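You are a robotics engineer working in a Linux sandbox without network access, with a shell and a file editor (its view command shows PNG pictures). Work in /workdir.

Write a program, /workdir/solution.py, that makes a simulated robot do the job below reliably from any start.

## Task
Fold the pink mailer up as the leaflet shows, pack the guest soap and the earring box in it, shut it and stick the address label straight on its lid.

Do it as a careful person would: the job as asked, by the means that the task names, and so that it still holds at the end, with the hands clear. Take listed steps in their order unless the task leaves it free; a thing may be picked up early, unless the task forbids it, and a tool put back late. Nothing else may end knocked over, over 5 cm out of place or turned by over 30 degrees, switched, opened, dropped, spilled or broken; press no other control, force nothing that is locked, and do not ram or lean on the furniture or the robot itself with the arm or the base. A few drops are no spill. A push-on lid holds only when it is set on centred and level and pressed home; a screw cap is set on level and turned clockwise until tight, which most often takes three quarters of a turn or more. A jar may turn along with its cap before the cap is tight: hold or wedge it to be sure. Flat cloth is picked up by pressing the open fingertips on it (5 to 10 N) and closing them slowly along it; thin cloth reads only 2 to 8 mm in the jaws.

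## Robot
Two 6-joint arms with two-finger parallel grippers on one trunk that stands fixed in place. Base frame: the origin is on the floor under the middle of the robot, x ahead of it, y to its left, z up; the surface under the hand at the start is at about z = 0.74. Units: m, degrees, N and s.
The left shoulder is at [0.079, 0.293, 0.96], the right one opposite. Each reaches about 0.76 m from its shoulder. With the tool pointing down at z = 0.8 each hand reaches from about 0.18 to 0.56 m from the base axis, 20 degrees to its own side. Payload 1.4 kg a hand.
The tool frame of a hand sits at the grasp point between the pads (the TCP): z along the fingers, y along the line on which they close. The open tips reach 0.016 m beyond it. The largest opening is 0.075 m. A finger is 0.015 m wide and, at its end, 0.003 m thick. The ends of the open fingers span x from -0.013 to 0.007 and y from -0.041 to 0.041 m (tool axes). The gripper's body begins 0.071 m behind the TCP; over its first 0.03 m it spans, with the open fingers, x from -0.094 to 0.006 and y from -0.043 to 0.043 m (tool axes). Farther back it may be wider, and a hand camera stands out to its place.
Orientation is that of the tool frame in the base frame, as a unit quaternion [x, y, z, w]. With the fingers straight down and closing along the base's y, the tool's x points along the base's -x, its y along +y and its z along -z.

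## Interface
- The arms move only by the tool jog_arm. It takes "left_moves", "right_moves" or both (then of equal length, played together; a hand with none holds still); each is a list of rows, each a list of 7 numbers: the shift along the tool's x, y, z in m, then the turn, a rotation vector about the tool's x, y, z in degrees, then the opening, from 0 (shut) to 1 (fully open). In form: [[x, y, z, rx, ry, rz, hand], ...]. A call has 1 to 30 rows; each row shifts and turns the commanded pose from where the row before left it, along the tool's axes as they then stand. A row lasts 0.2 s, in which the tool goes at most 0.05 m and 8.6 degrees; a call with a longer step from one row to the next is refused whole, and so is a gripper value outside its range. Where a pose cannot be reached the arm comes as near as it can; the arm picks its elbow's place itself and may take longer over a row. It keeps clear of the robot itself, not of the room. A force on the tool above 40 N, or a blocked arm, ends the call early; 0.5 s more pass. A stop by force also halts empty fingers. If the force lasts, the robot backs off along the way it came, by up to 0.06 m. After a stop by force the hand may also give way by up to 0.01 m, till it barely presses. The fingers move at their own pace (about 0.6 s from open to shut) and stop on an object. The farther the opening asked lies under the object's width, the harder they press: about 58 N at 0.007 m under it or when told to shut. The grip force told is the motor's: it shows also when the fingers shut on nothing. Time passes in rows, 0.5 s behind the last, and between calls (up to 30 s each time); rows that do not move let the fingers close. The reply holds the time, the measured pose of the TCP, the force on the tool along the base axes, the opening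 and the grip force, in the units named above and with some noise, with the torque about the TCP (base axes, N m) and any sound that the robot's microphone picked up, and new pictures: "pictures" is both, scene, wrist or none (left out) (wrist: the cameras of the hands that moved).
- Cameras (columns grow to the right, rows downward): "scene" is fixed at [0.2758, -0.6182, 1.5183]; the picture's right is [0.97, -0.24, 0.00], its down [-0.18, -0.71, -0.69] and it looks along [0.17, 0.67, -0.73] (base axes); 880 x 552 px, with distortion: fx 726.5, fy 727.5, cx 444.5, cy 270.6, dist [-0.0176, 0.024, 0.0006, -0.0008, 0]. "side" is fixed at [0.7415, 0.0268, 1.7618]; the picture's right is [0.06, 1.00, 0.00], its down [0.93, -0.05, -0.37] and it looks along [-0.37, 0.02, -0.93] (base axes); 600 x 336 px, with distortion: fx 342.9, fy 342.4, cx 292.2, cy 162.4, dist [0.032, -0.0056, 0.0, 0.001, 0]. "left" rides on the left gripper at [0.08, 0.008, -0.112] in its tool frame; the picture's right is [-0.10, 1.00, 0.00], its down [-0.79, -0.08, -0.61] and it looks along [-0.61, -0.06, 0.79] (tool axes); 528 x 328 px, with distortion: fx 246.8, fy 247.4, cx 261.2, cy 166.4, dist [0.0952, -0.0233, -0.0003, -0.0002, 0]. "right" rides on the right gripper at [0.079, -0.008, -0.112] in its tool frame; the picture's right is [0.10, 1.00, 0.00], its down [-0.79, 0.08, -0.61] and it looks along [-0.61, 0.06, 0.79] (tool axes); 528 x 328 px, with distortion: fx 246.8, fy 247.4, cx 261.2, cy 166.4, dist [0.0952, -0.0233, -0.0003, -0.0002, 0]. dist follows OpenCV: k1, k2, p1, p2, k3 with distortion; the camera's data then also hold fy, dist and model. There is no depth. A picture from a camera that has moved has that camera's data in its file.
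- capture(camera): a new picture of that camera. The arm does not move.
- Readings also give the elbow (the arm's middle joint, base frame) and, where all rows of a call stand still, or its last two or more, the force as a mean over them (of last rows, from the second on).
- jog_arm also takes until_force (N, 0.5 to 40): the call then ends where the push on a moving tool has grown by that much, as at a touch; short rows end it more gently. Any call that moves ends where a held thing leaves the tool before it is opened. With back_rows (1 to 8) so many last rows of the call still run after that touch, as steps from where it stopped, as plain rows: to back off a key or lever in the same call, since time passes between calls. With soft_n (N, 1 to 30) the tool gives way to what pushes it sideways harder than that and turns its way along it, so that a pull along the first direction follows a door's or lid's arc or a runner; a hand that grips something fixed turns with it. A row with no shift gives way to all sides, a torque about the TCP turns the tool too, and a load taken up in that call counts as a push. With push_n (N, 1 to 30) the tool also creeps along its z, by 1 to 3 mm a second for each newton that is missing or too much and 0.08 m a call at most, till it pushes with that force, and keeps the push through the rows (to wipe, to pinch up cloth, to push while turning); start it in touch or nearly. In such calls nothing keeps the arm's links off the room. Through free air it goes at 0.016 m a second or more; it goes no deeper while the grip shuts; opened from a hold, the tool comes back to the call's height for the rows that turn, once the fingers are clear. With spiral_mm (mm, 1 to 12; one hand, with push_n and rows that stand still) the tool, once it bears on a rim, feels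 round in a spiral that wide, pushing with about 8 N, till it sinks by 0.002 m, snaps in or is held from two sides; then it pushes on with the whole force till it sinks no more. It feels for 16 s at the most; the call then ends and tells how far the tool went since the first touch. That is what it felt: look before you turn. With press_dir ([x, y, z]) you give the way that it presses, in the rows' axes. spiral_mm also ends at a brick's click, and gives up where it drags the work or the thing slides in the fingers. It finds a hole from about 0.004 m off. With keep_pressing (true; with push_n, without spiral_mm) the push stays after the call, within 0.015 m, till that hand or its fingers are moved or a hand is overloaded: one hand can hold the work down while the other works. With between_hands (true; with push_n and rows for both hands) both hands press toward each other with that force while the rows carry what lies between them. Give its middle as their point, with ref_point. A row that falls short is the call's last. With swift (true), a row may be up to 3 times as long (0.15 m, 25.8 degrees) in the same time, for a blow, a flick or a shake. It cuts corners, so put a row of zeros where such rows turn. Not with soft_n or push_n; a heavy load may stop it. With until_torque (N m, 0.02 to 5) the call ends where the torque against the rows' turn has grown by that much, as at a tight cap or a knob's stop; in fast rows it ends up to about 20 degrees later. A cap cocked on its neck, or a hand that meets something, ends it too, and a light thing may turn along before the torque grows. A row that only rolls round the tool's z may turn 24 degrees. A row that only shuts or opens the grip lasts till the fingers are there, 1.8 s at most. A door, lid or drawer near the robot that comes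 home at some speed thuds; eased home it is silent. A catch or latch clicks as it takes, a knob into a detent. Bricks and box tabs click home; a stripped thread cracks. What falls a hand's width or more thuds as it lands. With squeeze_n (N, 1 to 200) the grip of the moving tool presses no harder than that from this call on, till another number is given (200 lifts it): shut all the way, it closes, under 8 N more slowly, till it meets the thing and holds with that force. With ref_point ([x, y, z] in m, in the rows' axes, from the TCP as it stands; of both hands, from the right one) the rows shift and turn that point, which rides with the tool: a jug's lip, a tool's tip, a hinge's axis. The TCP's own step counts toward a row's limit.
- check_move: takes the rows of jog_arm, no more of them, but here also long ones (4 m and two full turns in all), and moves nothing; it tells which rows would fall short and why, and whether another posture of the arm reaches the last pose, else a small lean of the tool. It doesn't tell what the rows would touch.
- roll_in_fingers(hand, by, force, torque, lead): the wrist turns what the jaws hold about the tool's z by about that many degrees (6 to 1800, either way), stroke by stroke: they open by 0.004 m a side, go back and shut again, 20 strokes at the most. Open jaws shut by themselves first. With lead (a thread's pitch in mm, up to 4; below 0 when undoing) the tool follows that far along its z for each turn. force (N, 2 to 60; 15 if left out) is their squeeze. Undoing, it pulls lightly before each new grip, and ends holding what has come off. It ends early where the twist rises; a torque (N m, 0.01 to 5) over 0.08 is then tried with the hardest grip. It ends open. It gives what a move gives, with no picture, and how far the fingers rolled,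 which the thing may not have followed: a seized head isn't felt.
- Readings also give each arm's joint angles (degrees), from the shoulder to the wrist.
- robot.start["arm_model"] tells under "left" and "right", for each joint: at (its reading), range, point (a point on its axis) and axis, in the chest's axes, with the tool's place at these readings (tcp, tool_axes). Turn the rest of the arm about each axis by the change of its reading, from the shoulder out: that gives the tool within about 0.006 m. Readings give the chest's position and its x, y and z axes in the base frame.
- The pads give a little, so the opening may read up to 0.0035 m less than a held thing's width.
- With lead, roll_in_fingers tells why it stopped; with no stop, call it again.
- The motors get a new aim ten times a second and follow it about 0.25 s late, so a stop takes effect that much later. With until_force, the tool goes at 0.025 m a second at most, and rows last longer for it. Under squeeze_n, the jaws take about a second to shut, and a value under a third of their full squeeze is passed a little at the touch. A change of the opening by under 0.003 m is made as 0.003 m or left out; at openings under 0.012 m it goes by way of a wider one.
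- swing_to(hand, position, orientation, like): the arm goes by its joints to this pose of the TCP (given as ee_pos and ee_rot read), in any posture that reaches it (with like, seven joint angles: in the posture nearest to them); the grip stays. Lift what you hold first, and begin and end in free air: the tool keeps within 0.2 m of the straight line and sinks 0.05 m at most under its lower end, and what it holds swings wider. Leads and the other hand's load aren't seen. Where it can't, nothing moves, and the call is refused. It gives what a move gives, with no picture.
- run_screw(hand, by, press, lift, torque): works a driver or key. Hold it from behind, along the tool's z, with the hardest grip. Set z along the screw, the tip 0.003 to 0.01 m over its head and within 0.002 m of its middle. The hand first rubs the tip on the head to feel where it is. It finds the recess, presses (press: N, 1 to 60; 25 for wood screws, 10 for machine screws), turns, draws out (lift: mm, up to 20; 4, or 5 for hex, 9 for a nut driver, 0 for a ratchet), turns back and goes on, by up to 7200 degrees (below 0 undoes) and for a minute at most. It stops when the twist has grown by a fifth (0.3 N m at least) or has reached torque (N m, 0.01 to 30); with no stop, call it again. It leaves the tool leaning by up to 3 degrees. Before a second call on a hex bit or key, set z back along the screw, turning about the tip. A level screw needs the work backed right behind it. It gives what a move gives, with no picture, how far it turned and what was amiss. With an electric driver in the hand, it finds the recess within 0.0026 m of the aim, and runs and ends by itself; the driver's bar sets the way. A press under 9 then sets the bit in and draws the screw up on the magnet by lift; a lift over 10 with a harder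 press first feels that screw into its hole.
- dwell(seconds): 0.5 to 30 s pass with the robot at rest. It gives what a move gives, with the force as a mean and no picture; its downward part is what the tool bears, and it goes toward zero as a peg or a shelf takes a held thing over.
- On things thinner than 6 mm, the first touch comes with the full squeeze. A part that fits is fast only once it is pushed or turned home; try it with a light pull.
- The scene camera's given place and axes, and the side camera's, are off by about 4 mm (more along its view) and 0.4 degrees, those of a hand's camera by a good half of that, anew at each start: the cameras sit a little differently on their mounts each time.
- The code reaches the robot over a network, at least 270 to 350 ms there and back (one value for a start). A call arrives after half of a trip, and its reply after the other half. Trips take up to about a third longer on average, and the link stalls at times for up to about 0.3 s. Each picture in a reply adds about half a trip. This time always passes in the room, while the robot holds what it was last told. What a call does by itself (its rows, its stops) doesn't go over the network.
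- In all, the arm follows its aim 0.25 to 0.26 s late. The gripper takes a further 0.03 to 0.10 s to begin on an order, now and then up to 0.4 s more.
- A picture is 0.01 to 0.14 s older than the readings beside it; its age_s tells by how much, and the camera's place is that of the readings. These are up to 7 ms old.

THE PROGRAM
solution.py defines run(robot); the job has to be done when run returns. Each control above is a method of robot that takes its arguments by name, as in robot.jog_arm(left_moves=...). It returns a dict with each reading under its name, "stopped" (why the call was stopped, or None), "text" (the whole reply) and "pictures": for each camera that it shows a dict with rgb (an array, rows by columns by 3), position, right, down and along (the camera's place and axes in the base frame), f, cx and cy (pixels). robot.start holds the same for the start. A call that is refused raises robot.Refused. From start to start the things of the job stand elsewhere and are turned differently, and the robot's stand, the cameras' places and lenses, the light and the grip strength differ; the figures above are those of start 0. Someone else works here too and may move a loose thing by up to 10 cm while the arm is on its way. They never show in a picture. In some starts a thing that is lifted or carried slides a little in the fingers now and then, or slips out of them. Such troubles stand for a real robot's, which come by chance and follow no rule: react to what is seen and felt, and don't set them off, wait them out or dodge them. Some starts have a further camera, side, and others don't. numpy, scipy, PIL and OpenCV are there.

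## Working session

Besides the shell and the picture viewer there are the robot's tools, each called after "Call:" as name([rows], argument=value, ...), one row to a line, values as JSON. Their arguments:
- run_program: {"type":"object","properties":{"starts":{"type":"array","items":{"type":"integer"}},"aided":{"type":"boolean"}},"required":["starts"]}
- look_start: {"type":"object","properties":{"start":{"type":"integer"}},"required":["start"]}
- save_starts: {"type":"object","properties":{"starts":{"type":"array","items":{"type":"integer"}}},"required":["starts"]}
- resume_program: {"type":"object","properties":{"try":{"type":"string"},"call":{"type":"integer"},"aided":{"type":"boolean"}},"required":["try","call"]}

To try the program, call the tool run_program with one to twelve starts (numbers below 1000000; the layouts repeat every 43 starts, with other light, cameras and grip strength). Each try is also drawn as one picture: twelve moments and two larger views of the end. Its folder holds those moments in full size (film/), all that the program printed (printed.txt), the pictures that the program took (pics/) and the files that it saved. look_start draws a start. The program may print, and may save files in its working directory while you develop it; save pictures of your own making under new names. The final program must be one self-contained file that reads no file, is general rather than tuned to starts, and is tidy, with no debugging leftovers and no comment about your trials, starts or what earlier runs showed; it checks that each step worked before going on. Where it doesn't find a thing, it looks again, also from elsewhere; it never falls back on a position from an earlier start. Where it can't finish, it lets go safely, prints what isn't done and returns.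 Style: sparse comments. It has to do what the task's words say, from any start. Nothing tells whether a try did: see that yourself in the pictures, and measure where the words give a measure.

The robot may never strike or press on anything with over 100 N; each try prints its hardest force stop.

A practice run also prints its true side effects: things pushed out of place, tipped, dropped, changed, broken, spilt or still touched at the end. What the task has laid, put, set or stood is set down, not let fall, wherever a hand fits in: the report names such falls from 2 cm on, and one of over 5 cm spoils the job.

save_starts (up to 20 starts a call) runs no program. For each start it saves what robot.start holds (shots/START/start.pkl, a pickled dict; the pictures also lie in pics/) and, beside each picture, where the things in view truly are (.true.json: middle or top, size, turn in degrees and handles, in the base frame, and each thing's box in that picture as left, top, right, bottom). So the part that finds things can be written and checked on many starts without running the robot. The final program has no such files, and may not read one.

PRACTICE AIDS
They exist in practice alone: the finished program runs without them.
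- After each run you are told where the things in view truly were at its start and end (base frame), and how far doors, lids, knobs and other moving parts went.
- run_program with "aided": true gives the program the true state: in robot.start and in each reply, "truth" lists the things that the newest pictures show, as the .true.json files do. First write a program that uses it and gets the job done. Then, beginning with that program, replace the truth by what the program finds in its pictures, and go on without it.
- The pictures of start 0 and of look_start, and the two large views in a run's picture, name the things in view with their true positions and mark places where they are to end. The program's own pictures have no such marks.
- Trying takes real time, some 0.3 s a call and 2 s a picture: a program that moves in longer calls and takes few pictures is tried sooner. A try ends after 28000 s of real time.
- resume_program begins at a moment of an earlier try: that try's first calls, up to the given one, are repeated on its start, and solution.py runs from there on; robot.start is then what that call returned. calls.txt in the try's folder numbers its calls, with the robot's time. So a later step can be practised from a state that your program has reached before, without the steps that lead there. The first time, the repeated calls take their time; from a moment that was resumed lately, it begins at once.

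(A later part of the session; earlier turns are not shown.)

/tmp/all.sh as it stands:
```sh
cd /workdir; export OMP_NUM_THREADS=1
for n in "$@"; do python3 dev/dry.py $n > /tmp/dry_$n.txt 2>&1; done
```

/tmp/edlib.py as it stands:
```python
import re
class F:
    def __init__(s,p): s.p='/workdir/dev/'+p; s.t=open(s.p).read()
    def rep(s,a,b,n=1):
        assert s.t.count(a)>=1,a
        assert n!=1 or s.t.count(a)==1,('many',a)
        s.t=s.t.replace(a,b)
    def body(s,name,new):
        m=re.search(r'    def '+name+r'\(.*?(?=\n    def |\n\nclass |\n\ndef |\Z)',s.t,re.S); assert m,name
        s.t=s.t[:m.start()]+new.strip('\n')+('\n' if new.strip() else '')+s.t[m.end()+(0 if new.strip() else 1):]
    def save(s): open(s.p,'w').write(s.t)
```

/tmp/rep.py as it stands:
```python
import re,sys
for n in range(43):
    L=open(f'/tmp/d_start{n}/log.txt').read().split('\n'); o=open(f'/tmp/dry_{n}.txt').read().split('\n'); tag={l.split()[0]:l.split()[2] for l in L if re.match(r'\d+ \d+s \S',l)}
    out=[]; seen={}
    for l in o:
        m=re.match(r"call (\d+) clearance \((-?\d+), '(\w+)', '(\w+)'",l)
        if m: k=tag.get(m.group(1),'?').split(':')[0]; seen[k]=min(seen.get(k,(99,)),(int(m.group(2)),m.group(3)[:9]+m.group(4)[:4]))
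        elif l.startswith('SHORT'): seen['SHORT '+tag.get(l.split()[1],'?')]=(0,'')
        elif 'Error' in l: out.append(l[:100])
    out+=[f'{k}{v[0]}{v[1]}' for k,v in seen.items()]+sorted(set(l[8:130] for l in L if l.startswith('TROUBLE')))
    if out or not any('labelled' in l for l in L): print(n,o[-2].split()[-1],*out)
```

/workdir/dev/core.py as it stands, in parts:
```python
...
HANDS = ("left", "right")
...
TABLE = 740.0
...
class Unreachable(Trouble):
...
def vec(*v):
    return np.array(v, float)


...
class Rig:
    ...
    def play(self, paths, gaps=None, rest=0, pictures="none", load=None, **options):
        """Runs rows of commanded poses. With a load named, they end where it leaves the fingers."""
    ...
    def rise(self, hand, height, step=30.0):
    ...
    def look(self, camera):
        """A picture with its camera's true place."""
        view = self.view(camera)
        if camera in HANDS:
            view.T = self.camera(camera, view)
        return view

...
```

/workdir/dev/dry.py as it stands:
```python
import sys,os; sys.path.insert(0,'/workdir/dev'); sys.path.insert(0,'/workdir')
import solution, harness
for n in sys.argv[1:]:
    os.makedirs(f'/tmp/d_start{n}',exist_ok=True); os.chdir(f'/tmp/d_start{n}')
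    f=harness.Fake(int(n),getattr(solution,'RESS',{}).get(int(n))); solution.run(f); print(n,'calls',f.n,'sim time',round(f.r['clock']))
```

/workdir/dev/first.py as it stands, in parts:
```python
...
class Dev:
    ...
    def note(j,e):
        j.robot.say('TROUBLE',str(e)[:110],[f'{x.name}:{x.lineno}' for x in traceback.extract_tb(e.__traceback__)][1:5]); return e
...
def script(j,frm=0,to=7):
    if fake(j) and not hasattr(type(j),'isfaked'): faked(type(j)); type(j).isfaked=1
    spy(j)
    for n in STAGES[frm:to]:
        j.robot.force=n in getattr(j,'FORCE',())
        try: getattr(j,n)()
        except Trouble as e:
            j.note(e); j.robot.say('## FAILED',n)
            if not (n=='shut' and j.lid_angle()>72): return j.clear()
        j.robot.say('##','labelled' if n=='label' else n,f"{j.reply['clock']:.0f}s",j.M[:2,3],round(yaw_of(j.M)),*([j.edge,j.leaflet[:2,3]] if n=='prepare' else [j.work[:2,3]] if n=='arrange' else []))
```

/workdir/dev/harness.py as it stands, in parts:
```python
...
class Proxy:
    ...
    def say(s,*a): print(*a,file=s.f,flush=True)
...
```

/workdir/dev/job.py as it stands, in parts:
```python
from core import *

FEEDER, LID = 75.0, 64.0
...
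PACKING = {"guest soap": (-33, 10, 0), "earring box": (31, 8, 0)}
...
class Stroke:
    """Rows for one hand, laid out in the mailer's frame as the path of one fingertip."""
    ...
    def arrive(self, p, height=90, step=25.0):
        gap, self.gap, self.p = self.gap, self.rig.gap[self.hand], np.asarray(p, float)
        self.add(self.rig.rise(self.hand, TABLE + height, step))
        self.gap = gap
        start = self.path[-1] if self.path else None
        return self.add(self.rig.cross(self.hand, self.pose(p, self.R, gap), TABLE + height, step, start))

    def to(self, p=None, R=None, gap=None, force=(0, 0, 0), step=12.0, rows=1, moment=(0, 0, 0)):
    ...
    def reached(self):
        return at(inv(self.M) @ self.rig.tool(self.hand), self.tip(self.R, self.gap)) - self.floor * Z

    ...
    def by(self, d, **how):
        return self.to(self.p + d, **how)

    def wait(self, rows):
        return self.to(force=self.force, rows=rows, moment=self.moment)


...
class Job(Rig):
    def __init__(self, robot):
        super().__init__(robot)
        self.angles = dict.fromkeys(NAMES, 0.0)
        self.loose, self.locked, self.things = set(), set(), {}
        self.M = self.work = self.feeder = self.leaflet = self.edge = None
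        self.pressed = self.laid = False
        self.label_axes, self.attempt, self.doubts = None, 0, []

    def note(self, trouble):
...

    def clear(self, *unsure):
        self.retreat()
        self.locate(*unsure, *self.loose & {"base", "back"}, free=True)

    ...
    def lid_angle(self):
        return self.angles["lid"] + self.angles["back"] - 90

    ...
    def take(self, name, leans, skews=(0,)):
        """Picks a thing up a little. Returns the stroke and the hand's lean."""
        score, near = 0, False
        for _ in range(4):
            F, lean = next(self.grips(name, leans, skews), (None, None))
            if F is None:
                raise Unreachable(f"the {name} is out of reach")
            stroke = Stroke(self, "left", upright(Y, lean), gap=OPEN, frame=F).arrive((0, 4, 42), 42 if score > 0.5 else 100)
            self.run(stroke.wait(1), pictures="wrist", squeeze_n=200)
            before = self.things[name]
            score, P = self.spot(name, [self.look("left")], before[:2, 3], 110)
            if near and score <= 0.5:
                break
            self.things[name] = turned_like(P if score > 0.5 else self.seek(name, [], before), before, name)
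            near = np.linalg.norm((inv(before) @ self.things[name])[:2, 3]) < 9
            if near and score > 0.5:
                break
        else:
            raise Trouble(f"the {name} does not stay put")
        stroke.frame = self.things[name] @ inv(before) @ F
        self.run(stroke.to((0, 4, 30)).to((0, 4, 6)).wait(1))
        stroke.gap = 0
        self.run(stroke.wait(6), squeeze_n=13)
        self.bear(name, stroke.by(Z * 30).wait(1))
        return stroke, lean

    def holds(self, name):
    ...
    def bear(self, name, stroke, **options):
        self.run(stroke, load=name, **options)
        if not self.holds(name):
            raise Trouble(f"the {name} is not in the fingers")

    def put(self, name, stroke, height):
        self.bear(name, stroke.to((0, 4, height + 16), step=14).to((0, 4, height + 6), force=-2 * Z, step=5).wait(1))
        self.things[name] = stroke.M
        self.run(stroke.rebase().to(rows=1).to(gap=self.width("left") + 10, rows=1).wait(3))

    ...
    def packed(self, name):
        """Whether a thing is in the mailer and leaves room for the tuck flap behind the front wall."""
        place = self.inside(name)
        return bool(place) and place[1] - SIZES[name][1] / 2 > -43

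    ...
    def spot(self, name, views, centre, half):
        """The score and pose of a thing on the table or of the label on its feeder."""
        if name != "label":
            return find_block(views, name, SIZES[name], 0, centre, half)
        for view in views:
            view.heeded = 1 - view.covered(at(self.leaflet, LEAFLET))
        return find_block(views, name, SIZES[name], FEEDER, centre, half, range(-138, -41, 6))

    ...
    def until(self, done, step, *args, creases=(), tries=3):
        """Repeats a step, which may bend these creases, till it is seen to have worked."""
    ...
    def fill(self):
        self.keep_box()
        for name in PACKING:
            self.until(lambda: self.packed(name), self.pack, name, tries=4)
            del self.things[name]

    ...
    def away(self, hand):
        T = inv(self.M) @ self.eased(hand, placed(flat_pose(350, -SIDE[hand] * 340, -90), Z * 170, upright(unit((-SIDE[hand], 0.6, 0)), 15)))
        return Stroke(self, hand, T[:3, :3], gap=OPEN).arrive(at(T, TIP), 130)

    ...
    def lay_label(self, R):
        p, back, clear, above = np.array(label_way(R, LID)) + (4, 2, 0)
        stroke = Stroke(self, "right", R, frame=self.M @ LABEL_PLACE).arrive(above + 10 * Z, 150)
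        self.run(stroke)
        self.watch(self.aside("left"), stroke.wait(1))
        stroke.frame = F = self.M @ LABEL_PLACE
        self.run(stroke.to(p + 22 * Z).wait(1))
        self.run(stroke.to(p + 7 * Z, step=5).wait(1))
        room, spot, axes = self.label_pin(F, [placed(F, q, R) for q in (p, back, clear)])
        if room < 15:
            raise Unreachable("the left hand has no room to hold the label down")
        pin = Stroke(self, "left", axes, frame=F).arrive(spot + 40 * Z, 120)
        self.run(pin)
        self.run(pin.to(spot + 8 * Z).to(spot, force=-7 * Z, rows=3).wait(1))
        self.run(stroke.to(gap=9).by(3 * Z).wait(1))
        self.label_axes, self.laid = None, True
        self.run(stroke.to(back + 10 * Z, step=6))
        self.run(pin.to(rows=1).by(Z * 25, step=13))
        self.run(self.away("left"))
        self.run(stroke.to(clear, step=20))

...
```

View /workdir/out/a.png

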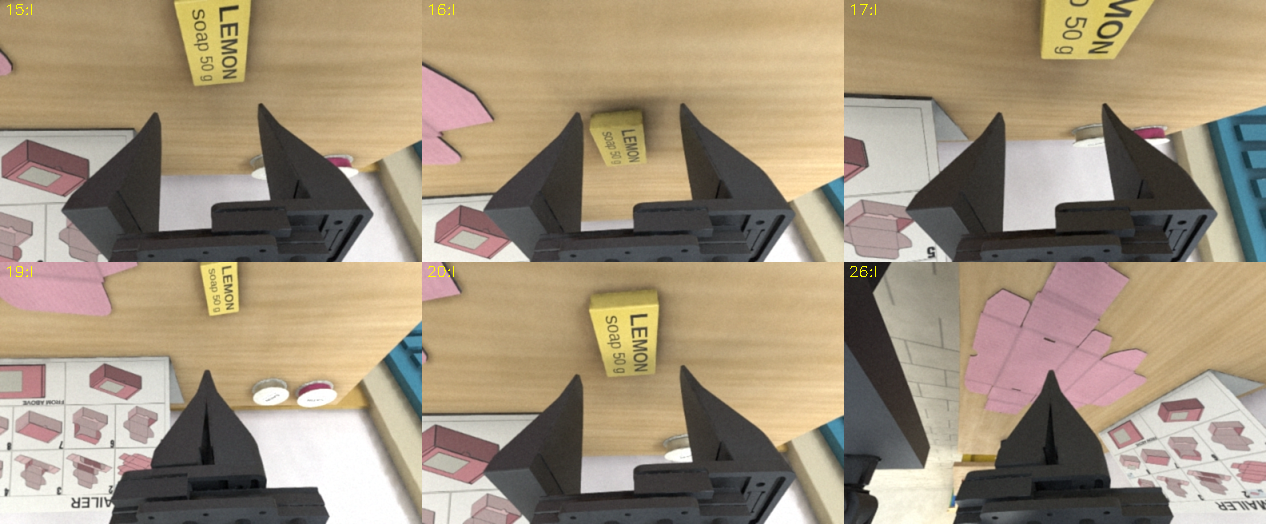

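```bash
cd /workdir; cat > /tmp/e2.py <<'E'
import sys; sys.path.insert(0,'/tmp')
from edlib import F
j=F('job.py')
j.rep('''            score, P = self.spot(name, [self.look("left")], before[:2, 3], 110)
''','''            score, P = self.spot(name, [self.look("left")], before[:2, 3], 110) if lean < 35 else (0, None)
''')
j.rep('''        self.run(stroke.wait(6), squeeze_n=13)
        self.bear(name, stroke.by(Z * 30).wait(1))
''','''        self.run(stroke.wait(6), squeeze_n=13)
        self.grip_height = np.clip(stroke.reached()[2], 6, 13)
        self.bear(name, stroke.by(Z * 30).wait(1))
''')
j.rep('''        self.bear(name, stroke.to((0, 4, height + 16), step=14).to((0, 4, height + 6), force=-2 * Z, step=5).wait(1))
''','''        low = vec(0, 4, height + self.grip_height)
        self.bear(name, stroke.to(low + 10 * Z, step=14).to(low, force=-2 * Z, step=5).wait(1))
''')
j.rep('''        self.label_axes, self.attempt, self.doubts = None, 0, []
''','''        self.label_axes, self.grip_height, self.attempt, self.doubts = None, 6, 0, []
''')
j.rep('''        for name in PACKING:
            self.until(lambda: self.packed(name)''','''        for name in list(self.things):
            self.until(lambda: self.packed(name)''')
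j.rep('''        if room < 15:
            raise Unreachable("the left hand has no room to hold the label down")
        pin = Stroke(self, "left", axes, frame=F).arrive(spot + 40 * Z, 120)
        self.run(pin)
        self.run(pin.to(spot + 8 * Z).to(spot, force=-7 * Z, rows=3).wait(1))
''','''        if room > 15:
            pin = Stroke(self, "left", axes, frame=F).arrive(spot + 40 * Z, 120)
            self.run(pin)
            self.run(pin.to(spot + 8 * Z).to(spot, force=-7 * Z, rows=3).wait(1))
''')
j.rep('''        self.run(pin.to(rows=1).by(Z * 25, step=13))
        self.run(self.away("left"))
''','''        if room > 15:
            self.run(pin.to(rows=1).by(Z * 25, step=13))
            self.run(self.away("left"))
''')
j.t=j.t.rstrip('\n')+'''


STAGES = {"finding the blank and the things": Job.prepare, "placing the blank": Job.arrange,
          "folding the ears and the front wall": Job.make_creases, "locking the side walls": Job.make_walls,
          "packing the soap and the earring box": Job.fill, "shutting the lid": Job.shut, "sticking the label on": Job.label}


def run(robot):
    job, undone, failures = Job(robot), list(STAGES), 0
    while undone and failures < 3:
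        try:
            if failures and job.feeder is not None:
                job.clear(*job.loose)
            STAGES[undone[0]](job)
            del undone[0]
        except Exception as trouble:
            failures += 1
            print(f"{undone[0]}: {trouble}")
    if undone:
        job.give_up()
        print("Not done:", "; ".join(undone))
    else:
        print("The mailer is packed, shut and labelled.")
    for doubt in job.doubts:
        print("Not certain:", doubt)
'''
j.rep('''    def clear(self, *unsure):''','''    def give_up(self):
        for step in (self.retreat, lambda: self.play({h: self.rise(h, TABLE + 190) for h in HANDS})):
            try:
                return step()
            except Exception as trouble:
                print(f"drawing the hands back: {trouble}")

    def clear(self, *unsure):''')
j.save()
E
python3 /tmp/e2.py; sed -n 20,34p dev/core.py; cat > dev/build.py <<'E'
"build.py: one self-contained file from core.py and job.py -> dev/final.py"
import re,ast
c=open('/workdir/dev/core.py').read(); j=open('/workdir/dev/job.py').read().replace('from core import *\n','',1)
head='"""Folds the pink mailer, packs the guest soap and the earring box, shuts it and sticks the address label on."""\n'
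t=head+c.rstrip('\n')+'\n\n\n# ---------------------------------------------------------------- the job\n'+j
ast.parse(t); open('/workdir/dev/final.py','w').write(t); print(len(t.split('\n')),'lines')
E
python3 dev/build.py; (sh /tmp/all.sh $(seq 0 2 42) & sh /tmp/all.sh $(seq 1 2 41); wait); python3 /tmp/rep.py
```

```text
class Trouble(Exception):
    pass


class Unreachable(Trouble):
    pass


class Blocked(Trouble):
    pass


def vec(*v):
2348 lines
5 527 fold_back_ear23bodyfing
6 526 watch23rightcamFEED
7 584 watch22rightcamFEED
9 596 watch19rightbodyFEED slide22rightcamFEED
13 543 watch22rightcamFEED slide21rightcamFEED
19 565 watch20rightcamFEED slide20rightcamFEED
23 558 slide23rightcamFEED lay_label19rightbodyFEED
24 583 watch19rightcamFEED
26 583 watch23rightcamFEED
29 578 lay_label22rightbodyFEED
30 557 watch18righttipLEAF slide16righttipLEAF
34 598 watch23rightcamFEED
35 566 watch20rightcamFEED slide21rightcamFEED
36 576 slide23rightcamFEED watch23rightcamFEED
40 581 lay_label20rightbodyFEED
```

```bash
cd /workdir; python3 - <<'E'
import sys; sys.path.insert(0,'/tmp')
from edlib import F
d=F('first.py')
d.rep('''    for n in STAGES[frm:to]:
        j.robot.force=n in getattr(j,'FORCE',())
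        try: getattr(j,n)()
        except Trouble as e:
            j.note(e); j.robot.say('## FAILED',n)
            if not (n=='shut' and j.lid_angle()>72): return j.clear()
''','''    fails=0
    for n in STAGES[frm:to]:
        j.robot.force=n in getattr(j,'FORCE',())
        while True:
            try:
                if fails and j.feeder is not None: j.clear(*j.loose)
                getattr(j,n)(); break
            except Trouble as e:
                j.note(e); j.robot.say('## FAILED',n); fails+=1
                if fails>1: return j.give_up()
''')
d.save()
E
```

```text
(no output)
```

Call:
run_program(starts=[184,186,187,188,192,193,195,196,197,198,199,200], aided=true)

```text
start 184: the program ran to its end; ended at 759 s after 233 calls; force stops 0; side effects: none; picture: runs/060_start184/film.png
truly, at the start (base frame, m): pink mailer middle [0.398, -0.013, 0.741], turned -177.0 degrees; guest soap middle [0.582, 0.387, 0.749], turned 40.0 degrees; pink mailer inside top [0.398, -0.017, 0.743], turned -177.0 degrees; earring box middle [0.39, 0.296, 0.749], turned -166.0 degrees; address label middle [0.367, -0.392, 0.815], turned -88.0 degrees; pink mailer right back ear middle [0.289, -0.099, 0.741], turned to 0.0 degrees (shut 90.0, open 0.0); pink mailer right lid wing middle [0.302, -0.18, 0.741], turned to 0.0 degrees (shut 90.0, open 0.0); pink mailer back wall middle [0.402, -0.095, 0.741], turned to -0.0 degrees (shut 90.0, open 0.0); pink mailer lid middle [0.406, -0.175, 0.741], turned to -0.0 degrees (shut 90.0, open 0.0); pink mailer right outer wall middle [0.274, -0.019, 0.741], turned to -0.0 degrees (shut 90.0, open 0.0); pink mailer right wall top middle [0.24, -0.021, 0.741], turned to -0.0 degrees (shut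 90.0, open 0.0); pink mailer right front ear middle [0.282, 0.062, 0.741], turned to -0.0 degrees (shut 90.0, open 0.0); pink mailer right inner wall middle [0.207, -0.022, 0.741], turned to -0.0 degrees (shut 90.0, open 0.0); pink mailer tuck flap middle [0.41, -0.252, 0.741], turned to -0.0 degrees (shut 90.0, open 0.0); pink mailer front wall middle [0.394, 0.069, 0.741], turned to 0.0 degrees (shut 90.0, open 0.0); pink mailer left lid wing middle [0.51, -0.17, 0.741], turned to 0.0 degrees (shut 90.0, open 0.0)
truly, at the end (base frame, m): pink mailer middle [0.422, 0.007, 0.741], turned -56.0 degrees; guest soap middle [0.4, 0.037, 0.752], turned 35.0 degrees; pink mailer inside top [0.425, 0.009, 0.743], turned -56.0 degrees; earring box middle [0.432, -0.015, 0.752], turned -147.0 degrees; address label middle [0.43, -0.013, 0.802], turned -56.0 degrees; pink mailer left wall top middle [0.371, 0.082, 0.803], turned to 84.4 degrees (shut 90.0, open 0.0); pink mailer left back ear middle [0.395, 0.097, 0.77], turned to 89.5 degrees (shut 90.0, open 0.0); pink mailer left outer wall middle [0.37, 0.084, 0.772], turned to 89.6 degrees (shut 90.0, open 0.0); pink mailer left inner wall middle [0.374, 0.078, 0.774], turned to 94.9 degrees (shut 90.0, open 0.0); pink mailer left lid wing middle [0.38, 0.072, 0.778], turned to 101.4 degrees (shut 90.0, open 0.0); pink mailer left front ear middle [0.347, 0.065, 0.771], turned to 89.5 degrees (shut 90.0, open 0.0); pink mailer right wall top middle [0.472, -0.068, 0.803], turned to 87.6 degrees (shut 90.0, open 0.0); pink mailer right front ear middle [0.447, -0.085, 0.771], turned to 89.5 degrees (shut 90.0, open 0.0); pink mailer right lid wing middle [0.465, -0.057, 0.778], turned to 103.1 degrees (shut 90.0, open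 0.0); pink mailer front wall middle [0.378, -0.022, 0.772], turned to 89.2 degrees (shut 90.0, open 0.0); pink mailer right outer wall middle [0.474, -0.071, 0.772], turned to 89.6 degrees (shut 90.0, open 0.0)
truly, parts that move: pink mailer right back ear turns from 90 (shut) to 0 (open) degrees: 0 at the start, 0 to 172 on the way, 89.5 at the end; pink mailer right lid wing turns from 90 (shut) to 0 (open) degrees: 0 at the start, 0 to 172 on the way, 103.1 at the end; pink mailer back wall turns from 90 (shut) to 0 (open) degrees: -0 at the start, -0 to 91.3 on the way, 91.2 at the end; pink mailer lid turns from 90 (shut) to 0 (open) degrees: -0 at the start, -2.7 to 91.5 on the way, 91.5 at the end; pink mailer right outer wall turns from 90 (shut) to 0 (open) degrees: -0 at the start, -0 to 90.4 on the way, 89.6 at the end; pink mailer right wall top turns from 90 (shut) to 0 (open) degrees: -0 at the start, -0 to 99.1 on the way, 87.6 at the end; pink mailer right front ear turns from 90 (shut) to 0 (open) degrees: -0 at the start, -25.3 to 172 on the way, 89.5 at the end; pink mailer right inner wall turns from 90 (shut) to 0 (open) degrees: -0 at the start, -0 to 110.6 on the way, 91.8 at the end

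start 186: the program ran to its end; ended at 814 s after 253 calls; force stops 0; side effects: none; picture: runs/060_start186/film.png
truly, at the start (base frame, m): pink mailer middle [0.297, -0.007, 0.741], turned -126.0 degrees; guest soap middle [0.485, 0.228, 0.749], turned -101.0 degrees; pink mailer inside top [0.3, -0.009, 0.743], turned -126.0 degrees; earring box middle [0.32, 0.229, 0.749], turned 180.0 degrees; address label middle [0.365, -0.405, 0.815], turned -56.0 degrees; pink mailer right back ear middle [0.295, -0.145, 0.741], turned to 0.0 degrees (shut 90.0, open 0.0); pink mailer left front ear middle [0.299, 0.131, 0.741], turned to -0.0 degrees (shut 90.0, open 0.0); pink mailer right lid wing middle [0.366, -0.187, 0.741], turned to 0.0 degrees (shut 90.0, open 0.0); pink mailer back wall middle [0.363, -0.056, 0.741], turned to -0.0 degrees (shut 90.0, open 0.0); pink mailer right outer wall middle [0.223, -0.107, 0.741], turned to -0.0 degrees (shut 90.0, open 0.0); pink mailer right wall top middle [0.203, -0.134, 0.741], turned to -0.0 degrees (shut 90.0, open 0.0); pink mailer left outer wall middle [0.37, 0.093, 0.741], turned to -0.0 degrees (shut 90.0, open 0.0); pink mailer left wall top middle [0.39, 0.12, 0.741], turned to -0.0 degrees (shut 90.0, open 0.0); pink mailer lid middle [0.428, -0.103, 0.741], turned to -0.0 degrees (shut 90.0, open 0.0); pink mailer left inner wall middle [0.41, 0.147, 0.741], turned to -0.0 degrees (shut 90.0, open 0.0); pink mailer right inner wall middle [0.184, -0.161, 0.741], turned to -0.0 degrees (shut 90.0, open 0.0)
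truly, at the end (base frame, m): pink mailer middle [0.42, 0.007, 0.741], turned -40.0 degrees; guest soap middle [0.391, 0.029, 0.752], turned 51.0 degrees; pink mailer inside top [0.423, 0.01, 0.743], turned -40.0 degrees; earring box middle [0.439, -0.011, 0.752], turned -132.0 degrees; address label middle [0.435, -0.005, 0.802], turned -39.0 degrees; pink mailer left wall top middle [0.351, 0.065, 0.803], turned to 82.8 degrees (shut 90.0, open 0.0); pink mailer left back ear middle [0.369, 0.086, 0.77], turned to 89.5 degrees (shut 90.0, open 0.0); pink mailer left outer wall middle [0.349, 0.067, 0.772], turned to 89.6 degrees (shut 90.0, open 0.0); pink mailer left lid wing middle [0.362, 0.058, 0.778], turned to 101.5 degrees (shut 90.0, open 0.0); pink mailer left inner wall middle [0.354, 0.062, 0.774], turned to 96.4 degrees (shut 90.0, open 0.0); pink mailer front wall middle [0.387, -0.033, 0.772], turned to 89.2 degrees (shut 90.0, open 0.0); pink mailer tuck flap middle [0.389, -0.031, 0.771], turned to 88.1 degrees (shut 90.0, open 0.0); pink mailer right wall top middle [0.489, -0.051, 0.802], turned to 93.3 degrees (shut 90.0, open 0.0); pink mailer right front ear middle [0.47, -0.074, 0.771], turned to 89.6 degrees (shut 90.0, open 0.0); pink mailer left front ear middle [0.332, 0.042, 0.771], turned to 89.6 degrees (shut 90.0, open 0.0); pink mailer lid middle [0.42, 0.007, 0.8], turned to 91.5 degrees (shut 90.0, open 0.0)
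truly, parts that move: pink mailer right back ear turns from 90 (shut) to 0 (open) degrees: 0 at the start, 0 to 172 on the way, 89.5 at the end; pink mailer left front ear turns from 90 (shut) to 0 (open) degrees: -0 at the start, -20.1 to 172 on the way, 89.6 at the end; pink mailer right lid wing turns from 90 (shut) to 0 (open) degrees: 0 at the start, -1.5 to 172 on the way, 103.2 at the end; pink mailer back wall turns from 90 (shut) to 0 (open) degrees: -0 at the start, -0 to 92.7 on the way, 91.2 at the end; pink mailer right outer wall turns from 90 (shut) to 0 (open) degrees: -0 at the start, -0 to 90.4 on the way, 89.6 at the end; pink mailer right wall top turns from 90 (shut) to 0 (open) degrees: -0 at the start, -0 to 99 on the way, 93.3 at the end; pink mailer left outer wall turns from 90 (shut) to 0 (open) degrees: -0 at the start, -0 to 90.4 on the way, 89.6 at the end; pink mailer left wall top turns from 90 (shut) to 0 (open) degrees: -0 at the start, -0.1 to 95.6 on the way, 82.8 at the end

start 187: the program ran to its end; ended at 784 s after 239 calls; force stops 0; side effects: none; picture: runs/060_start187/film.png
truly, at the start (base frame, m): pink mailer middle [0.446, -0.047, 0.741], turned -40.0 degrees; guest soap middle [0.41, 0.249, 0.749], turned -5.0 degrees; pink mailer inside top [0.449, -0.044, 0.743], turned -40.0 degrees; earring box middle [0.302, 0.231, 0.749], turned 81.0 degrees; address label middle [0.31, -0.46, 0.815], turned -62.0 degrees; pink mailer left inner wall middle [0.299, 0.075, 0.741], turned to -0.0 degrees (shut 90.0, open 0.0); pink mailer left wall top middle [0.325, 0.054, 0.741], turned to -0.0 degrees (shut 90.0, open 0.0); pink mailer front wall middle [0.394, -0.11, 0.741], turned to 0.0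 degrees (shut 90.0, open 0.0); pink mailer left back ear middle [0.411, 0.087, 0.741], turned to 0.0 degrees (shut 90.0, open 0.0); pink mailer left outer wall middle [0.351, 0.032, 0.741], turned to -0.0 degrees (shut 90.0, open 0.0); pink mailer left front ear middle [0.308, -0.037, 0.741], turned to -0.0 degrees (shut 90.0, open 0.0); pink mailer left lid wing middle [0.469, 0.145, 0.741], turned to 0.0 degrees (shut 90.0, open 0.0); pink mailer right front ear middle [0.481, -0.181, 0.741], turned to -0.0 degrees (shut 90.0, open 0.0); pink mailer back wall middle [0.499, 0.016, 0.741], turned to -0.0 degrees (shut 90.0, open 0.0); pink mailer right outer wall middle [0.542, -0.126, 0.741], turned to -0.0 degrees (shut 90.0, open 0.0); pink mailer lid middle [0.55, 0.078, 0.741], turned to -0.0 degrees (shut 90.0, open 0.0)
truly, at the end (base frame, m): pink mailer middle [0.43, 0.013, 0.741], turned -40.0 degrees; guest soap middle [0.404, 0.039, 0.752], turned 50.0 degrees; pink mailer inside top [0.432, 0.016, 0.743], turned -40.0 degrees; earring box middle [0.45, 0.0, 0.752], turned -131.0 degrees; address label middle [0.445, -0.003, 0.802], turned -39.0 degrees; pink mailer left wall top middle [0.361, 0.071, 0.803], turned to 82.3 degrees (shut 90.0, open 0.0); pink mailer left back ear middle [0.379, 0.093, 0.77], turned to 89.5 degrees (shut 90.0, open 0.0); pink mailer left outer wall middle [0.359, 0.073, 0.772], turned to 89.6 degrees (shut 90.0, open 0.0); pink mailer left lid wing middle [0.371, 0.064, 0.778], turned to 101.2 degrees (shut 90.0, open 0.0); pink mailer left inner wall middle [0.364, 0.069, 0.774], turned to 97.0 degrees (shut 90.0, open 0.0); pink mailer left front ear middle [0.342, 0.049, 0.771], turned to 89.5 degrees (shut 90.0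, open 0.0); pink mailer front wall middle [0.396, -0.027, 0.772], turned to 89.2 degrees (shut 90.0, open 0.0); pink mailer tuck flap middle [0.398, -0.024, 0.771], turned to 88.1 degrees (shut 90.0, open 0.0); pink mailer right front ear middle [0.479, -0.068, 0.771], turned to 89.5 degrees (shut 90.0, open 0.0); pink mailer right wall top middle [0.499, -0.046, 0.802], turned to 91.3 degrees (shut 90.0, open 0.0); pink mailer lid middle [0.43, 0.013, 0.8], turned to 91.5 degrees (shut 90.0, open 0.0)
truly, parts that move: pink mailer left inner wall turns from 90 (shut) to 0 (open) degrees: -0 at the start, -0 to 111 on the way, 97 at the end; pink mailer left wall top turns from 90 (shut) to 0 (open) degrees: -0 at the start, -0 to 98.1 on the way, 82.3 at the end; pink mailer front wall turns from 90 (shut) to 0 (open) degrees: 0 at the start, 0 to 144.5 on the way, 89.2 at the end; pink mailer left back ear turns from 90 (shut) to 0 (open) degrees: 0 at the start, 0 to 172 on the way, 89.5 at the end; pink mailer left outer wall turns from 90 (shut) to 0 (open) degrees: -0 at the start, -0 to 90.4 on the way, 89.6 at the end; pink mailer left front ear turns from 90 (shut) to 0 (open) degrees: -0 at the start, -22.5 to 172 on the way, 89.5 at the end; pink mailer left lid wing turns from 90 (shut) to 0 (open) degrees: 0 at the start, 0 to 172 on the way, 101.2 at the end; pink mailer right front ear turns from 90 (shut) to 0 (open) degrees: -0 at the start, -22.5 to 172 on the way, 89.5 at the end

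start 188: the program ran to its end; ended at 1703 s after 701 calls; force stops 2, the hardest at 54 N; side effects: none; picture: runs/060_start188/film.png
truly, at the start (base frame, m): pink mailer middle [0.402, -0.146, 0.741], turned -65.0 degrees; guest soap middle [0.253, 0.086, 0.749], turned 37.0 degrees; pink mailer inside top [0.406, -0.144, 0.743], turned -65.0 degrees; earring box middle [0.35, 0.159, 0.749], turned -101.0 degrees; address label middle [0.356, -0.455, 0.815], turned -99.0 degrees; pink mailer left inner wall middle [0.321, 0.027, 0.741], turned to -0.0 degrees (shut 90.0, open 0.0); pink mailer front wall middle [0.329, -0.181, 0.741], turned to 0.0 degrees (shut 90.0, open 0.0); pink mailer left wall top middle [0.335, -0.003, 0.741], turned to -0.0 degrees (shut 90.0, open 0.0); pink mailer right front ear middle [0.378, -0.282, 0.741], turned to -0.0 degrees (shut 90.0, open 0.0); pink mailer left outer wall middle [0.349, -0.033, 0.741], turned to -0.0 degrees (shut 90.0, open 0.0); pink mailer left front ear middle [0.281, -0.078, 0.741], turned to -0.0 degrees (shut 90.0, open 0.0); pink mailer right outer wall middle [0.455, -0.258, 0.741], turned to -0.0 degrees (shut 90.0, open 0.0); pink mailer left back ear middle [0.427, -0.009, 0.741], turned to 0.0 degrees (shut 90.0, open 0.0); pink mailer right wall top middle [0.47, -0.288, 0.741], turned to -0.0 degrees (shut 90.0, open 0.0); pink mailer right inner wall middle [0.484, -0.318, 0.741], turned to -0.0 degrees (shut 90.0, open 0.0); label feeder middle [0.406, -0.463, 0.777], turned -99.0 degrees
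truly, at the end (base frame, m): pink mailer middle [0.335, 0.003, 0.753], turned -92.0 degrees; guest soap middle [0.396, 0.317, 0.749], turned 157.0 degrees; pink mailer inside top [0.339, 0.003, 0.753], turned -92.0 degrees; earring box middle [0.548, 0.315, 0.749], turned -22.0 degrees; address label middle [0.356, -0.455, 0.815], turned -99.0 degrees; pink mailer left inner wall middle [0.352, 0.14, 0.811], turned to 71.4 degrees (shut 90.0, open 0.0); pink mailer right inner wall middle [0.341, -0.152, 0.803], turned to 57.4 degrees (shut 90.0, open 0.0); pink mailer left wall top middle [0.346, 0.152, 0.784], turned to 18.2 degrees (shut 90.0, open 0.0); pink mailer right wall top middle [0.334, -0.152, 0.772], turned to 20.6 degrees (shut 90.0, open 0.0); pink mailer left outer wall middle [0.342, 0.123, 0.767], turned to 28.5 degrees (shut 90.0, open 0.0); pink mailer left front ear middle [0.313, 0.092, 0.79], turned to 93.9 degrees (shut 90.0, open 0.0); pink mailer right front ear middle [0.307, -0.085, 0.79], turned to 93.4 degrees (shut 90.0, open 0.0); pink mailer right outer wall middle [0.332, -0.12, 0.761], turned to 16.8 degrees (shut 90.0, open 0.0); pink mailer left back ear middle [0.417, 0.09, 0.764], turned to 89.9 degrees (shut 90.0, open 0.0); pink mailer right back ear middle [0.411, -0.089, 0.764], turned to 89.9 degrees (shut 90.0, open 0.0); pink mailer front wall middle [0.287, 0.005, 0.794], turned to 83.3 degrees (shut 90.0, open 0.0)
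truly, parts that move: pink mailer left inner wall turns from 90 (shut) to 0 (open) degrees: -0 at the start, -0 to 120 on the way, 71.4 at the end; pink mailer front wall turns from 90 (shut) to 0 (open) degrees: 0 at the start, 0 to 148.7 on the way, 83.3 at the end; pink mailer left wall top turns from 90 (shut) to 0 (open) degrees: -0 at the start, -3 to 70.3 on the way, 18.2 at the end; pink mailer right front ear turns from 90 (shut) to 0 (open) degrees: -0 at the start, -35.4 to 172 on the way, 93.4 at the end; pink mailer left outer wall turns from 90 (shut) to 0 (open) degrees: -0 at the start, -0.1 to 91.5 on the way, 28.5 at the end; pink mailer left front ear turns from 90 (shut) to 0 (open) degrees: -0 at the start, -35.4 to 172 on the way, 93.9 at the end; pink mailer right outer wall turns from 90 (shut) to 0 (open) degrees: -0 at the start, -0.1 to 90.4 on the way, 16.8 at the end; pink mailer left back ear turns from 90 (shut) to 0 (open) degrees: 0 at the start, 0 to 172 on the way, 89.9 at the end

start 192: the program ran to its end; ended at 727 s after 240 calls; force stops 0; side effects: none; picture: runs/060_start192/film.png
truly, at the start (base frame, m): pink mailer middle [0.438, 0.045, 0.741], turned -86.0 degrees; guest soap middle [0.679, 0.219, 0.749], turned 51.0 degrees; pink mailer inside top [0.442, 0.046, 0.743], turned -86.0 degrees; earring box middle [0.375, 0.306, 0.749], turned -77.0 degrees; address label middle [0.61, -0.24, 0.815], turned -64.0 degrees; pink mailer left front ear middle [0.349, 0.152, 0.741], turned to -0.0 degrees (shut 90.0, open 0.0); pink mailer left wall top middle [0.426, 0.203, 0.741], turned to -0.0 degrees (shut 90.0, open 0.0); pink mailer left inner wall middle [0.424, 0.236, 0.741], turned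 to -0.0 degrees (shut 90.0, open 0.0); pink mailer left outer wall middle [0.429, 0.169, 0.741], turned to -0.0 degrees (shut 90.0, open 0.0); pink mailer right front ear middle [0.365, -0.073, 0.741], turned to -0.0 degrees (shut 90.0, open 0.0); pink mailer front wall middle [0.356, 0.039, 0.741], turned to 0.0 degrees (shut 90.0, open 0.0); pink mailer left back ear middle [0.51, 0.163, 0.741], turned to 0.0 degrees (shut 90.0, open 0.0); pink mailer right outer wall middle [0.446, -0.078, 0.741], turned to -0.0 degrees (shut 90.0, open 0.0); pink mailer right wall top middle [0.449, -0.112, 0.741], turned to -0.0 degrees (shut 90.0, open 0.0); pink mailer right inner wall middle [0.451, -0.145, 0.741], turned to -0.0 degrees (shut 90.0, open 0.0); pink mailer back wall middle [0.52, 0.051, 0.741], turned to -0.0 degrees (shut 90.0, open 0.0)
truly, at the end (base frame, m): pink mailer middle [0.423, 0.004, 0.741], turned -37.0 degrees; guest soap middle [0.385, 0.022, 0.752], turned 58.0 degrees; pink mailer inside top [0.425, 0.008, 0.743], turned -37.0 degrees; earring box middle [0.442, -0.012, 0.752], turned -40.0 degrees; address label middle [0.437, -0.007, 0.802], turned -38.0 degrees; pink mailer left wall top middle [0.351, 0.058, 0.803], turned to 80.4 degrees (shut 90.0, open 0.0); pink mailer left back ear middle [0.368, 0.081, 0.77], turned to 89.5 degrees (shut 90.0, open 0.0); pink mailer left outer wall middle [0.348, 0.06, 0.772], turned to 89.6 degrees (shut 90.0, open 0.0); pink mailer left lid wing middle [0.361, 0.052, 0.778], turned to 101.0 degrees (shut 90.0, open 0.0); pink mailer left inner wall middle [0.354, 0.056, 0.774], turned to 98.8 degrees (shut 90.0, open 0.0); pink mailer front wall middle [0.392, -0.037, 0.772], turned to 89.2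 degrees (shut 90.0, open 0.0); pink mailer tuck flap middle [0.394, -0.035, 0.771], turned to 88.1 degrees (shut 90.0, open 0.0); pink mailer left front ear middle [0.333, 0.035, 0.771], turned to 89.6 degrees (shut 90.0, open 0.0); pink mailer right front ear middle [0.478, -0.073, 0.771], turned to 89.5 degrees (shut 90.0, open 0.0); pink mailer lid middle [0.423, 0.005, 0.8], turned to 91.5 degrees (shut 90.0, open 0.0); pink mailer right wall top middle [0.495, -0.049, 0.802], turned to 93.8 degrees (shut 90.0, open 0.0)
truly, parts that move: pink mailer left front ear turns from 90 (shut) to 0 (open) degrees: -0 at the start, -26.2 to 172 on the way, 89.6 at the end; pink mailer left wall top turns from 90 (shut) to 0 (open) degrees: -0 at the start, -0.1 to 95.2 on the way, 80.4 at the end; pink mailer left inner wall turns from 90 (shut) to 0 (open) degrees: -0 at the start, -0 to 110.5 on the way, 98.8 at the end; pink mailer left outer wall turns from 90 (shut) to 0 (open) degrees: -0 at the start, -0 to 90.4 on the way, 89.6 at the end; pink mailer right front ear turns from 90 (shut) to 0 (open) degrees: -0 at the start, -26.2 to 172 on the way, 89.5 at the end; pink mailer front wall turns from 90 (shut) to 0 (open) degrees: 0 at the start, 0 to 145.8 on the way, 89.2 at the end; pink mailer left back ear turns from 90 (shut) to 0 (open) degrees: 0 at the start, 0 to 172 on the way, 89.5 at the end; pink mailer right outer wall turns from 90 (shut) to 0 (open) degrees: -0 at the start, -0 to 90.5 on the way, 89.6 at the end

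start 193: the program ran to its end; ended at 934 s after 299 calls; force stops 0; side effects: none; picture: runs/060_start193/film.png
truly, at the start (base frame, m): pink mailer middle [0.468, -0.017, 0.741], turned 65.0 degrees; guest soap middle [0.475, 0.299, 0.749], turned -138.0 degrees; pink mailer inside top [0.464, -0.015, 0.743], turned 65.0 degrees; earring box middle [0.362, 0.304, 0.749], turned -103.0 degrees; address label middle [0.596, -0.431, 0.815], turned -76.0 degrees; pink mailer left back ear middle [0.348, -0.086, 0.741], turned to 0.0 degrees (shut 90.0, open 0.0); pink mailer left lid wing middle [0.277, -0.044, 0.741], turned to 0.0 degrees (shut 90.0, open 0.0); pink mailer left wall top middle [0.402, -0.16, 0.741], turned to -0.0 degrees (shut 90.0, open 0.0); pink mailer left inner wall middle [0.388, -0.19, 0.741], turned to -0.0 degrees (shut 90.0, open 0.0); pink mailer left outer wall middle [0.416, -0.13, 0.741], turned to -0.0 degrees (shut 90.0, open 0.0); pink mailer back wall middle [0.393, 0.017, 0.741], turned to -0.0 degrees (shut 90.0, open 0.0); pink mailer right lid wing middle [0.364, 0.146, 0.741], turned to 0.0 degrees (shut 90.0, open 0.0); pink mailer tuck flap middle [0.25, 0.083, 0.741], turned to -0.0 degrees (shut 90.0, open 0.0); pink mailer lid middle [0.32, 0.051, 0.741], turned to -0.0 degrees (shut 90.0, open 0.0); pink mailer left front ear middle [0.494, -0.153, 0.741], turned to -0.0 degrees (shut 90.0, open 0.0); pink mailer right back ear middle [0.442, 0.119, 0.741], turned to 0.0 degrees (shut 90.0, open 0.0)
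truly, at the end (base frame, m): pink mailer middle [0.407, 0.01, 0.741], turned -27.0 degrees; guest soap middle [0.378, 0.031, 0.752], turned -118.0 degrees; pink mailer inside top [0.408, 0.014, 0.743], turned -27.0 degrees; earring box middle [0.432, -0.001, 0.752], turned -28.0 degrees; address label middle [0.424, -0.002, 0.802], turned -27.0 degrees; pink mailer left wall top middle [0.326, 0.05, 0.803], turned to 81.8 degrees (shut 90.0, open 0.0); pink mailer left back ear middle [0.339, 0.076, 0.77], turned to 89.5 degrees (shut 90.0, open 0.0); pink mailer left lid wing middle [0.338, 0.046, 0.778], turned to 101.2 degrees (shut 90.0, open 0.0); pink mailer left outer wall middle [0.323, 0.052, 0.772], turned to 89.6 degrees (shut 90.0, open 0.0); pink mailer left inner wall middle [0.329, 0.049, 0.774], turned to 97.5 degrees (shut 90.0, open 0.0); pink mailer front wall middle [0.383, -0.036, 0.772], turned to 89.3 degrees (shut 90.0, open 0.0); pink mailer tuck flap middle [0.385, -0.034, 0.771], turned to 88.1 degrees (shut 90.0, open 0.0); pink mailer back wall middle [0.429, 0.055, 0.772], turned to 91.2 degrees (shut 90.0, open 0.0); pink mailer left front ear middle [0.313, 0.024, 0.771], turned to 89.6 degrees (shut 90.0, open 0.0); pink mailer lid middle [0.407, 0.01, 0.8], turned to 91.5 degrees (shut 90.0, open 0.0); pink mailer right front ear middle [0.474, -0.057, 0.771], turned to 89.6 degrees (shut 90.0, open 0.0)
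truly, parts that move: pink mailer left back ear turns from 90 (shut) to 0 (open) degrees: 0 at the start, 0 to 172 on the way, 89.5 at the end; pink mailer left lid wing turns from 90 (shut) to 0 (open) degrees: 0 at the start, 0 to 172 on the way, 101.2 at the end; pink mailer left wall top turns from 90 (shut) to 0 (open) degrees: -0 at the start, -0.1 to 98.2 on the way, 81.8 at the end; pink mailer left inner wall turns from 90 (shut) to 0 (open) degrees: -0 at the start, -0 to 111 on the way, 97.5 at the end; pink mailer left outer wall turns from 90 (shut) to 0 (open) degrees: -0 at the start, -0 to 90.4 on the way, 89.6 at the end; pink mailer back wall turns from 90 (shut) to 0 (open) degrees: -0 at the start, -0 to 92.7 on the way, 91.2 at the end; pink mailer right lid wing turns from 90 (shut) to 0 (open) degrees: 0 at the start, -0.4 to 172 on the way, 103 at the end; pink mailer tuck flap turns from 90 (shut) to 0 (open) degrees: -0 at the start, -0 to 119.9 on the way, 88.1 at the end

start 195: the program ran to its end; ended at 849 s after 288 calls; force stops 0; side effects: none; picture: runs/060_start195/film.png
truly, at the start (base frame, m): pink mailer middle [0.394, 0.061, 0.741], turned 21.0 degrees; guest soap middle [0.36, 0.441, 0.749], turned 79.0 degrees; pink mailer inside top [0.393, 0.065, 0.743], turned 21.0 degrees; earring box middle [0.266, 0.471, 0.749], turned -45.0 degrees; address label middle [0.511, -0.209, 0.815], turned -68.0 degrees; pink mailer tuck flap middle [0.307, 0.284, 0.741], turned to -0.0 degrees (shut 90.0, open 0.0); pink mailer lid middle [0.335, 0.213, 0.741], turned to -0.0 degrees (shut 90.0, open 0.0); pink mailer left lid wing middle [0.238, 0.175, 0.741], turned to 0.0 degrees (shut 90.0, open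 0.0); pink mailer right lid wing middle [0.432, 0.251, 0.741], turned to 0.0 degrees (shut 90.0, open 0.0); pink mailer back wall middle [0.364, 0.138, 0.741], turned to -0.0 degrees (shut 90.0, open 0.0); pink mailer left back ear middle [0.26, 0.095, 0.741], turned to 0.0 degrees (shut 90.0, open 0.0); pink mailer right back ear middle [0.47, 0.177, 0.741], turned to 0.0 degrees (shut 90.0, open 0.0); pink mailer left outer wall middle [0.279, 0.016, 0.741], turned to -0.0 degrees (shut 90.0, open 0.0); label feeder middle [0.558, -0.19, 0.777], turned -68.0 degrees; pink mailer right outer wall middle [0.51, 0.107, 0.741], turned to -0.0 degrees (shut 90.0, open 0.0); pink mailer left wall top middle [0.247, 0.004, 0.741], turned to -0.0 degrees (shut 90.0, open 0.0)
truly, at the end (base frame, m): pink mailer middle [0.388, 0.076, 0.741], turned -99.0 degrees; guest soap middle [0.388, 0.106, 0.752], turned -6.0 degrees; pink mailer inside top [0.392, 0.075, 0.743], turned -99.0 degrees; earring box middle [0.376, 0.046, 0.752], turned 173.0 degrees; address label middle [0.511, -0.209, 0.815], turned -68.0 degrees; pink mailer right lid wing middle [0.422, -0.035, 0.853], turned to -1.0 degrees (shut 90.0, open 0.0); pink mailer right wall top middle [0.375, -0.013, 0.803], turned to 84.1 degrees (shut 90.0, open 0.0); pink mailer left lid wing middle [0.453, 0.172, 0.852], turned to 1.2 degrees (shut 90.0, open 0.0); pink mailer left wall top middle [0.402, 0.165, 0.803], turned to 83.4 degrees (shut 90.0, open 0.0); pink mailer right front ear middle [0.346, -0.009, 0.771], turned to 89.5 degrees (shut 90.0, open 0.0); pink mailer right outer wall middle [0.374, -0.016, 0.772], turned to 89.6 degrees (shut 90.0, open 0.0); pink mailer left front ear middle [0.373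, 0.169, 0.771], turned to 89.5 degrees (shut 90.0, open 0.0); pink mailer right inner wall middle [0.375, -0.009, 0.774], turned to 95.2 degrees (shut 90.0, open 0.0); pink mailer tuck flap middle [0.426, 0.07, 0.927], turned to 18.4 degrees (shut 90.0, open 0.0); pink mailer left outer wall middle [0.403, 0.168, 0.772], turned to 89.6 degrees (shut 90.0, open 0.0); pink mailer left inner wall middle [0.401, 0.161, 0.774], turned to 95.9 degrees (shut 90.0, open 0.0)
truly, parts that move: pink mailer tuck flap turns from 90 (shut) to 0 (open) degrees: -0 at the start, -0 to 35.7 on the way, 18.4 at the end; pink mailer lid turns from 90 (shut) to 0 (open) degrees: -0 at the start, -4.6 to 3.9 on the way, 1.2 at the end; pink mailer left lid wing turns from 90 (shut) to 0 (open) degrees: 0 at the start, 0 to 3.4 on the way, 1.2 at the end; pink mailer right lid wing turns from 90 (shut) to 0 (open) degrees: 0 at the start, -1.1 to 0.2 on the way, -1 at the end; pink mailer back wall turns from 90 (shut) to 0 (open) degrees: -0 at the start, -0 to 92.7 on the way, 90.5 at the end; pink mailer left back ear turns from 90 (shut) to 0 (open) degrees: 0 at the start, 0 to 172 on the way, 89.5 at the end; pink mailer right back ear turns from 90 (shut) to 0 (open) degrees: 0 at the start, -0.1 to 172 on the way, 89.5 at the end; pink mailer left outer wall turns from 90 (shut) to 0 (open) degrees: -0 at the start, -0 to 90.4 on the way, 89.6 at the end

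start 196: the program ran to its end; ended at 796 s after 239 calls; force stops 0; side effects: none; picture: runs/060_start196/film.png
truly, at the start (base frame, m): pink mailer middle [0.471, -0.206, 0.741], turned -14.0 degrees; guest soap middle [0.408, 0.128, 0.749], turned 31.0 degrees; pink mailer inside top [0.472, -0.202, 0.743], turned -14.0 degrees; earring box middle [0.626, 0.135, 0.749], turned 71.0 degrees; address label middle [0.423, -0.399, 0.815], turned -107.0 degrees; label feeder middle [0.471, -0.414, 0.777], turned -107.0 degrees; pink mailer left front ear middle [0.342, -0.256, 0.741], turned to -0.0 degrees (shut 90.0, open 0.0); pink mailer front wall middle [0.45, -0.285, 0.741], turned to 0.0 degrees (shut 90.0, open 0.0); pink mailer left outer wall middle [0.35, -0.175, 0.741], turned to -0.0 degrees (shut 90.0, open 0.0); pink mailer left wall top middle [0.318, -0.167, 0.741], turned to -0.0 degrees (shut 90.0, open 0.0); pink mailer right front ear middle [0.559, -0.312, 0.741], turned to -0.0 degrees (shut 90.0, open 0.0); pink mailer left inner wall middle [0.286, -0.159, 0.741], turned to -0.0 degrees (shut 90.0, open 0.0); pink mailer left back ear middle [0.382, -0.1, 0.741], turned to 0.0 degrees (shut 90.0, open 0.0); pink mailer right outer wall middle [0.591, -0.237, 0.741], turned to -0.0 degrees (shut 90.0, open 0.0); pink mailer back wall middle [0.491, -0.127, 0.741], turned to -0.0 degrees (shut 90.0, open 0.0); pink mailer right wall top middle [0.623, -0.245, 0.741], turned to -0.0 degrees (shut 90.0, open 0.0)
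truly, at the end (base frame, m): pink mailer middle [0.459, 0.0, 0.741], turned -74.0 degrees; guest soap middle [0.451, 0.035, 0.752], turned 19.0 degrees; pink mailer inside top [0.463, 0.001, 0.743], turned -74.0 degrees; earring box middle [0.466, -0.027, 0.752], turned 104.0 degrees; address label middle [0.462, -0.022, 0.802], turned -74.0 degrees; pink mailer left wall top middle [0.434, 0.086, 0.803], turned to 81.4 degrees (shut 90.0, open 0.0); pink mailer right wall top middle [0.485, -0.087, 0.802], turned to 93.6 degrees (shut 90.0, open 0.0); pink mailer left outer wall middle [0.433, 0.089, 0.772], turned to 89.6 degrees (shut 90.0, open 0.0); pink mailer left inner wall middle [0.435, 0.082, 0.774], turned to 97.9 degrees (shut 90.0, open 0.0); pink mailer left front ear middle [0.406, 0.078, 0.771], turned to 89.5 degrees (shut 90.0, open 0.0); pink mailer left lid wing middle [0.439, 0.074, 0.778], turned to 101.5 degrees (shut 90.0, open 0.0); pink mailer right front ear middle [0.456, -0.095, 0.771], turned to 89.6 degrees (shut 90.0, open 0.0); pink mailer left back ear middle [0.462, 0.094, 0.77], turned to 89.5 degrees (shut 90.0, open 0.0); pink mailer right outer wall middle [0.486, -0.09, 0.772], turned to 89.6 degrees (shut 90.0, open 0.0); pink mailer right lid wing middle [0.482, -0.074, 0.778], turned to 103.1 degrees (shut 90.0, open 0.0); pink mailer right inner wall middle [0.484, -0.083, 0.772], turned to 85.7 degrees (shut 90.0, open 0.0)
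truly, parts that move: pink mailer left front ear turns from 90 (shut) to 0 (open) degrees: -0 at the start, -23.8 to 172 on the way, 89.5 at the end; pink mailer front wall turns from 90 (shut) to 0 (open) degrees: 0 at the start, 0 to 144.9 on the way, 89.3 at the end; pink mailer left outer wall turns from 90 (shut) to 0 (open) degrees: -0 at the start, -0 to 90.4 on the way, 89.6 at the end; pink mailer left wall top turns from 90 (shut) to 0 (open) degrees: -0 at the start, -0 to 99.1 on the way, 81.4 at the end; pink mailer right front ear turns from 90 (shut) to 0 (open) degrees: -0 at the start, -23.8 to 172 on the way, 89.6 at the end; pink mailer left inner wall turns from 90 (shut) to 0 (open) degrees: -0 at the start, -0 to 111.1 on the way, 97.9 at the end; pink mailer left back ear turns from 90 (shut) to 0 (open) degrees: 0 at the start, 0 to 172 on the way, 89.5 at the end; pink mailer right outer wall turns from 90 (shut) to 0 (open) degrees: -0 at the start, -0 to 90.4 on the way, 89.6 at the end

start 197: the program ran to its end; ended at 708 s after 215 calls; force stops 0; side effects: none; picture: runs/060_start197/film.png
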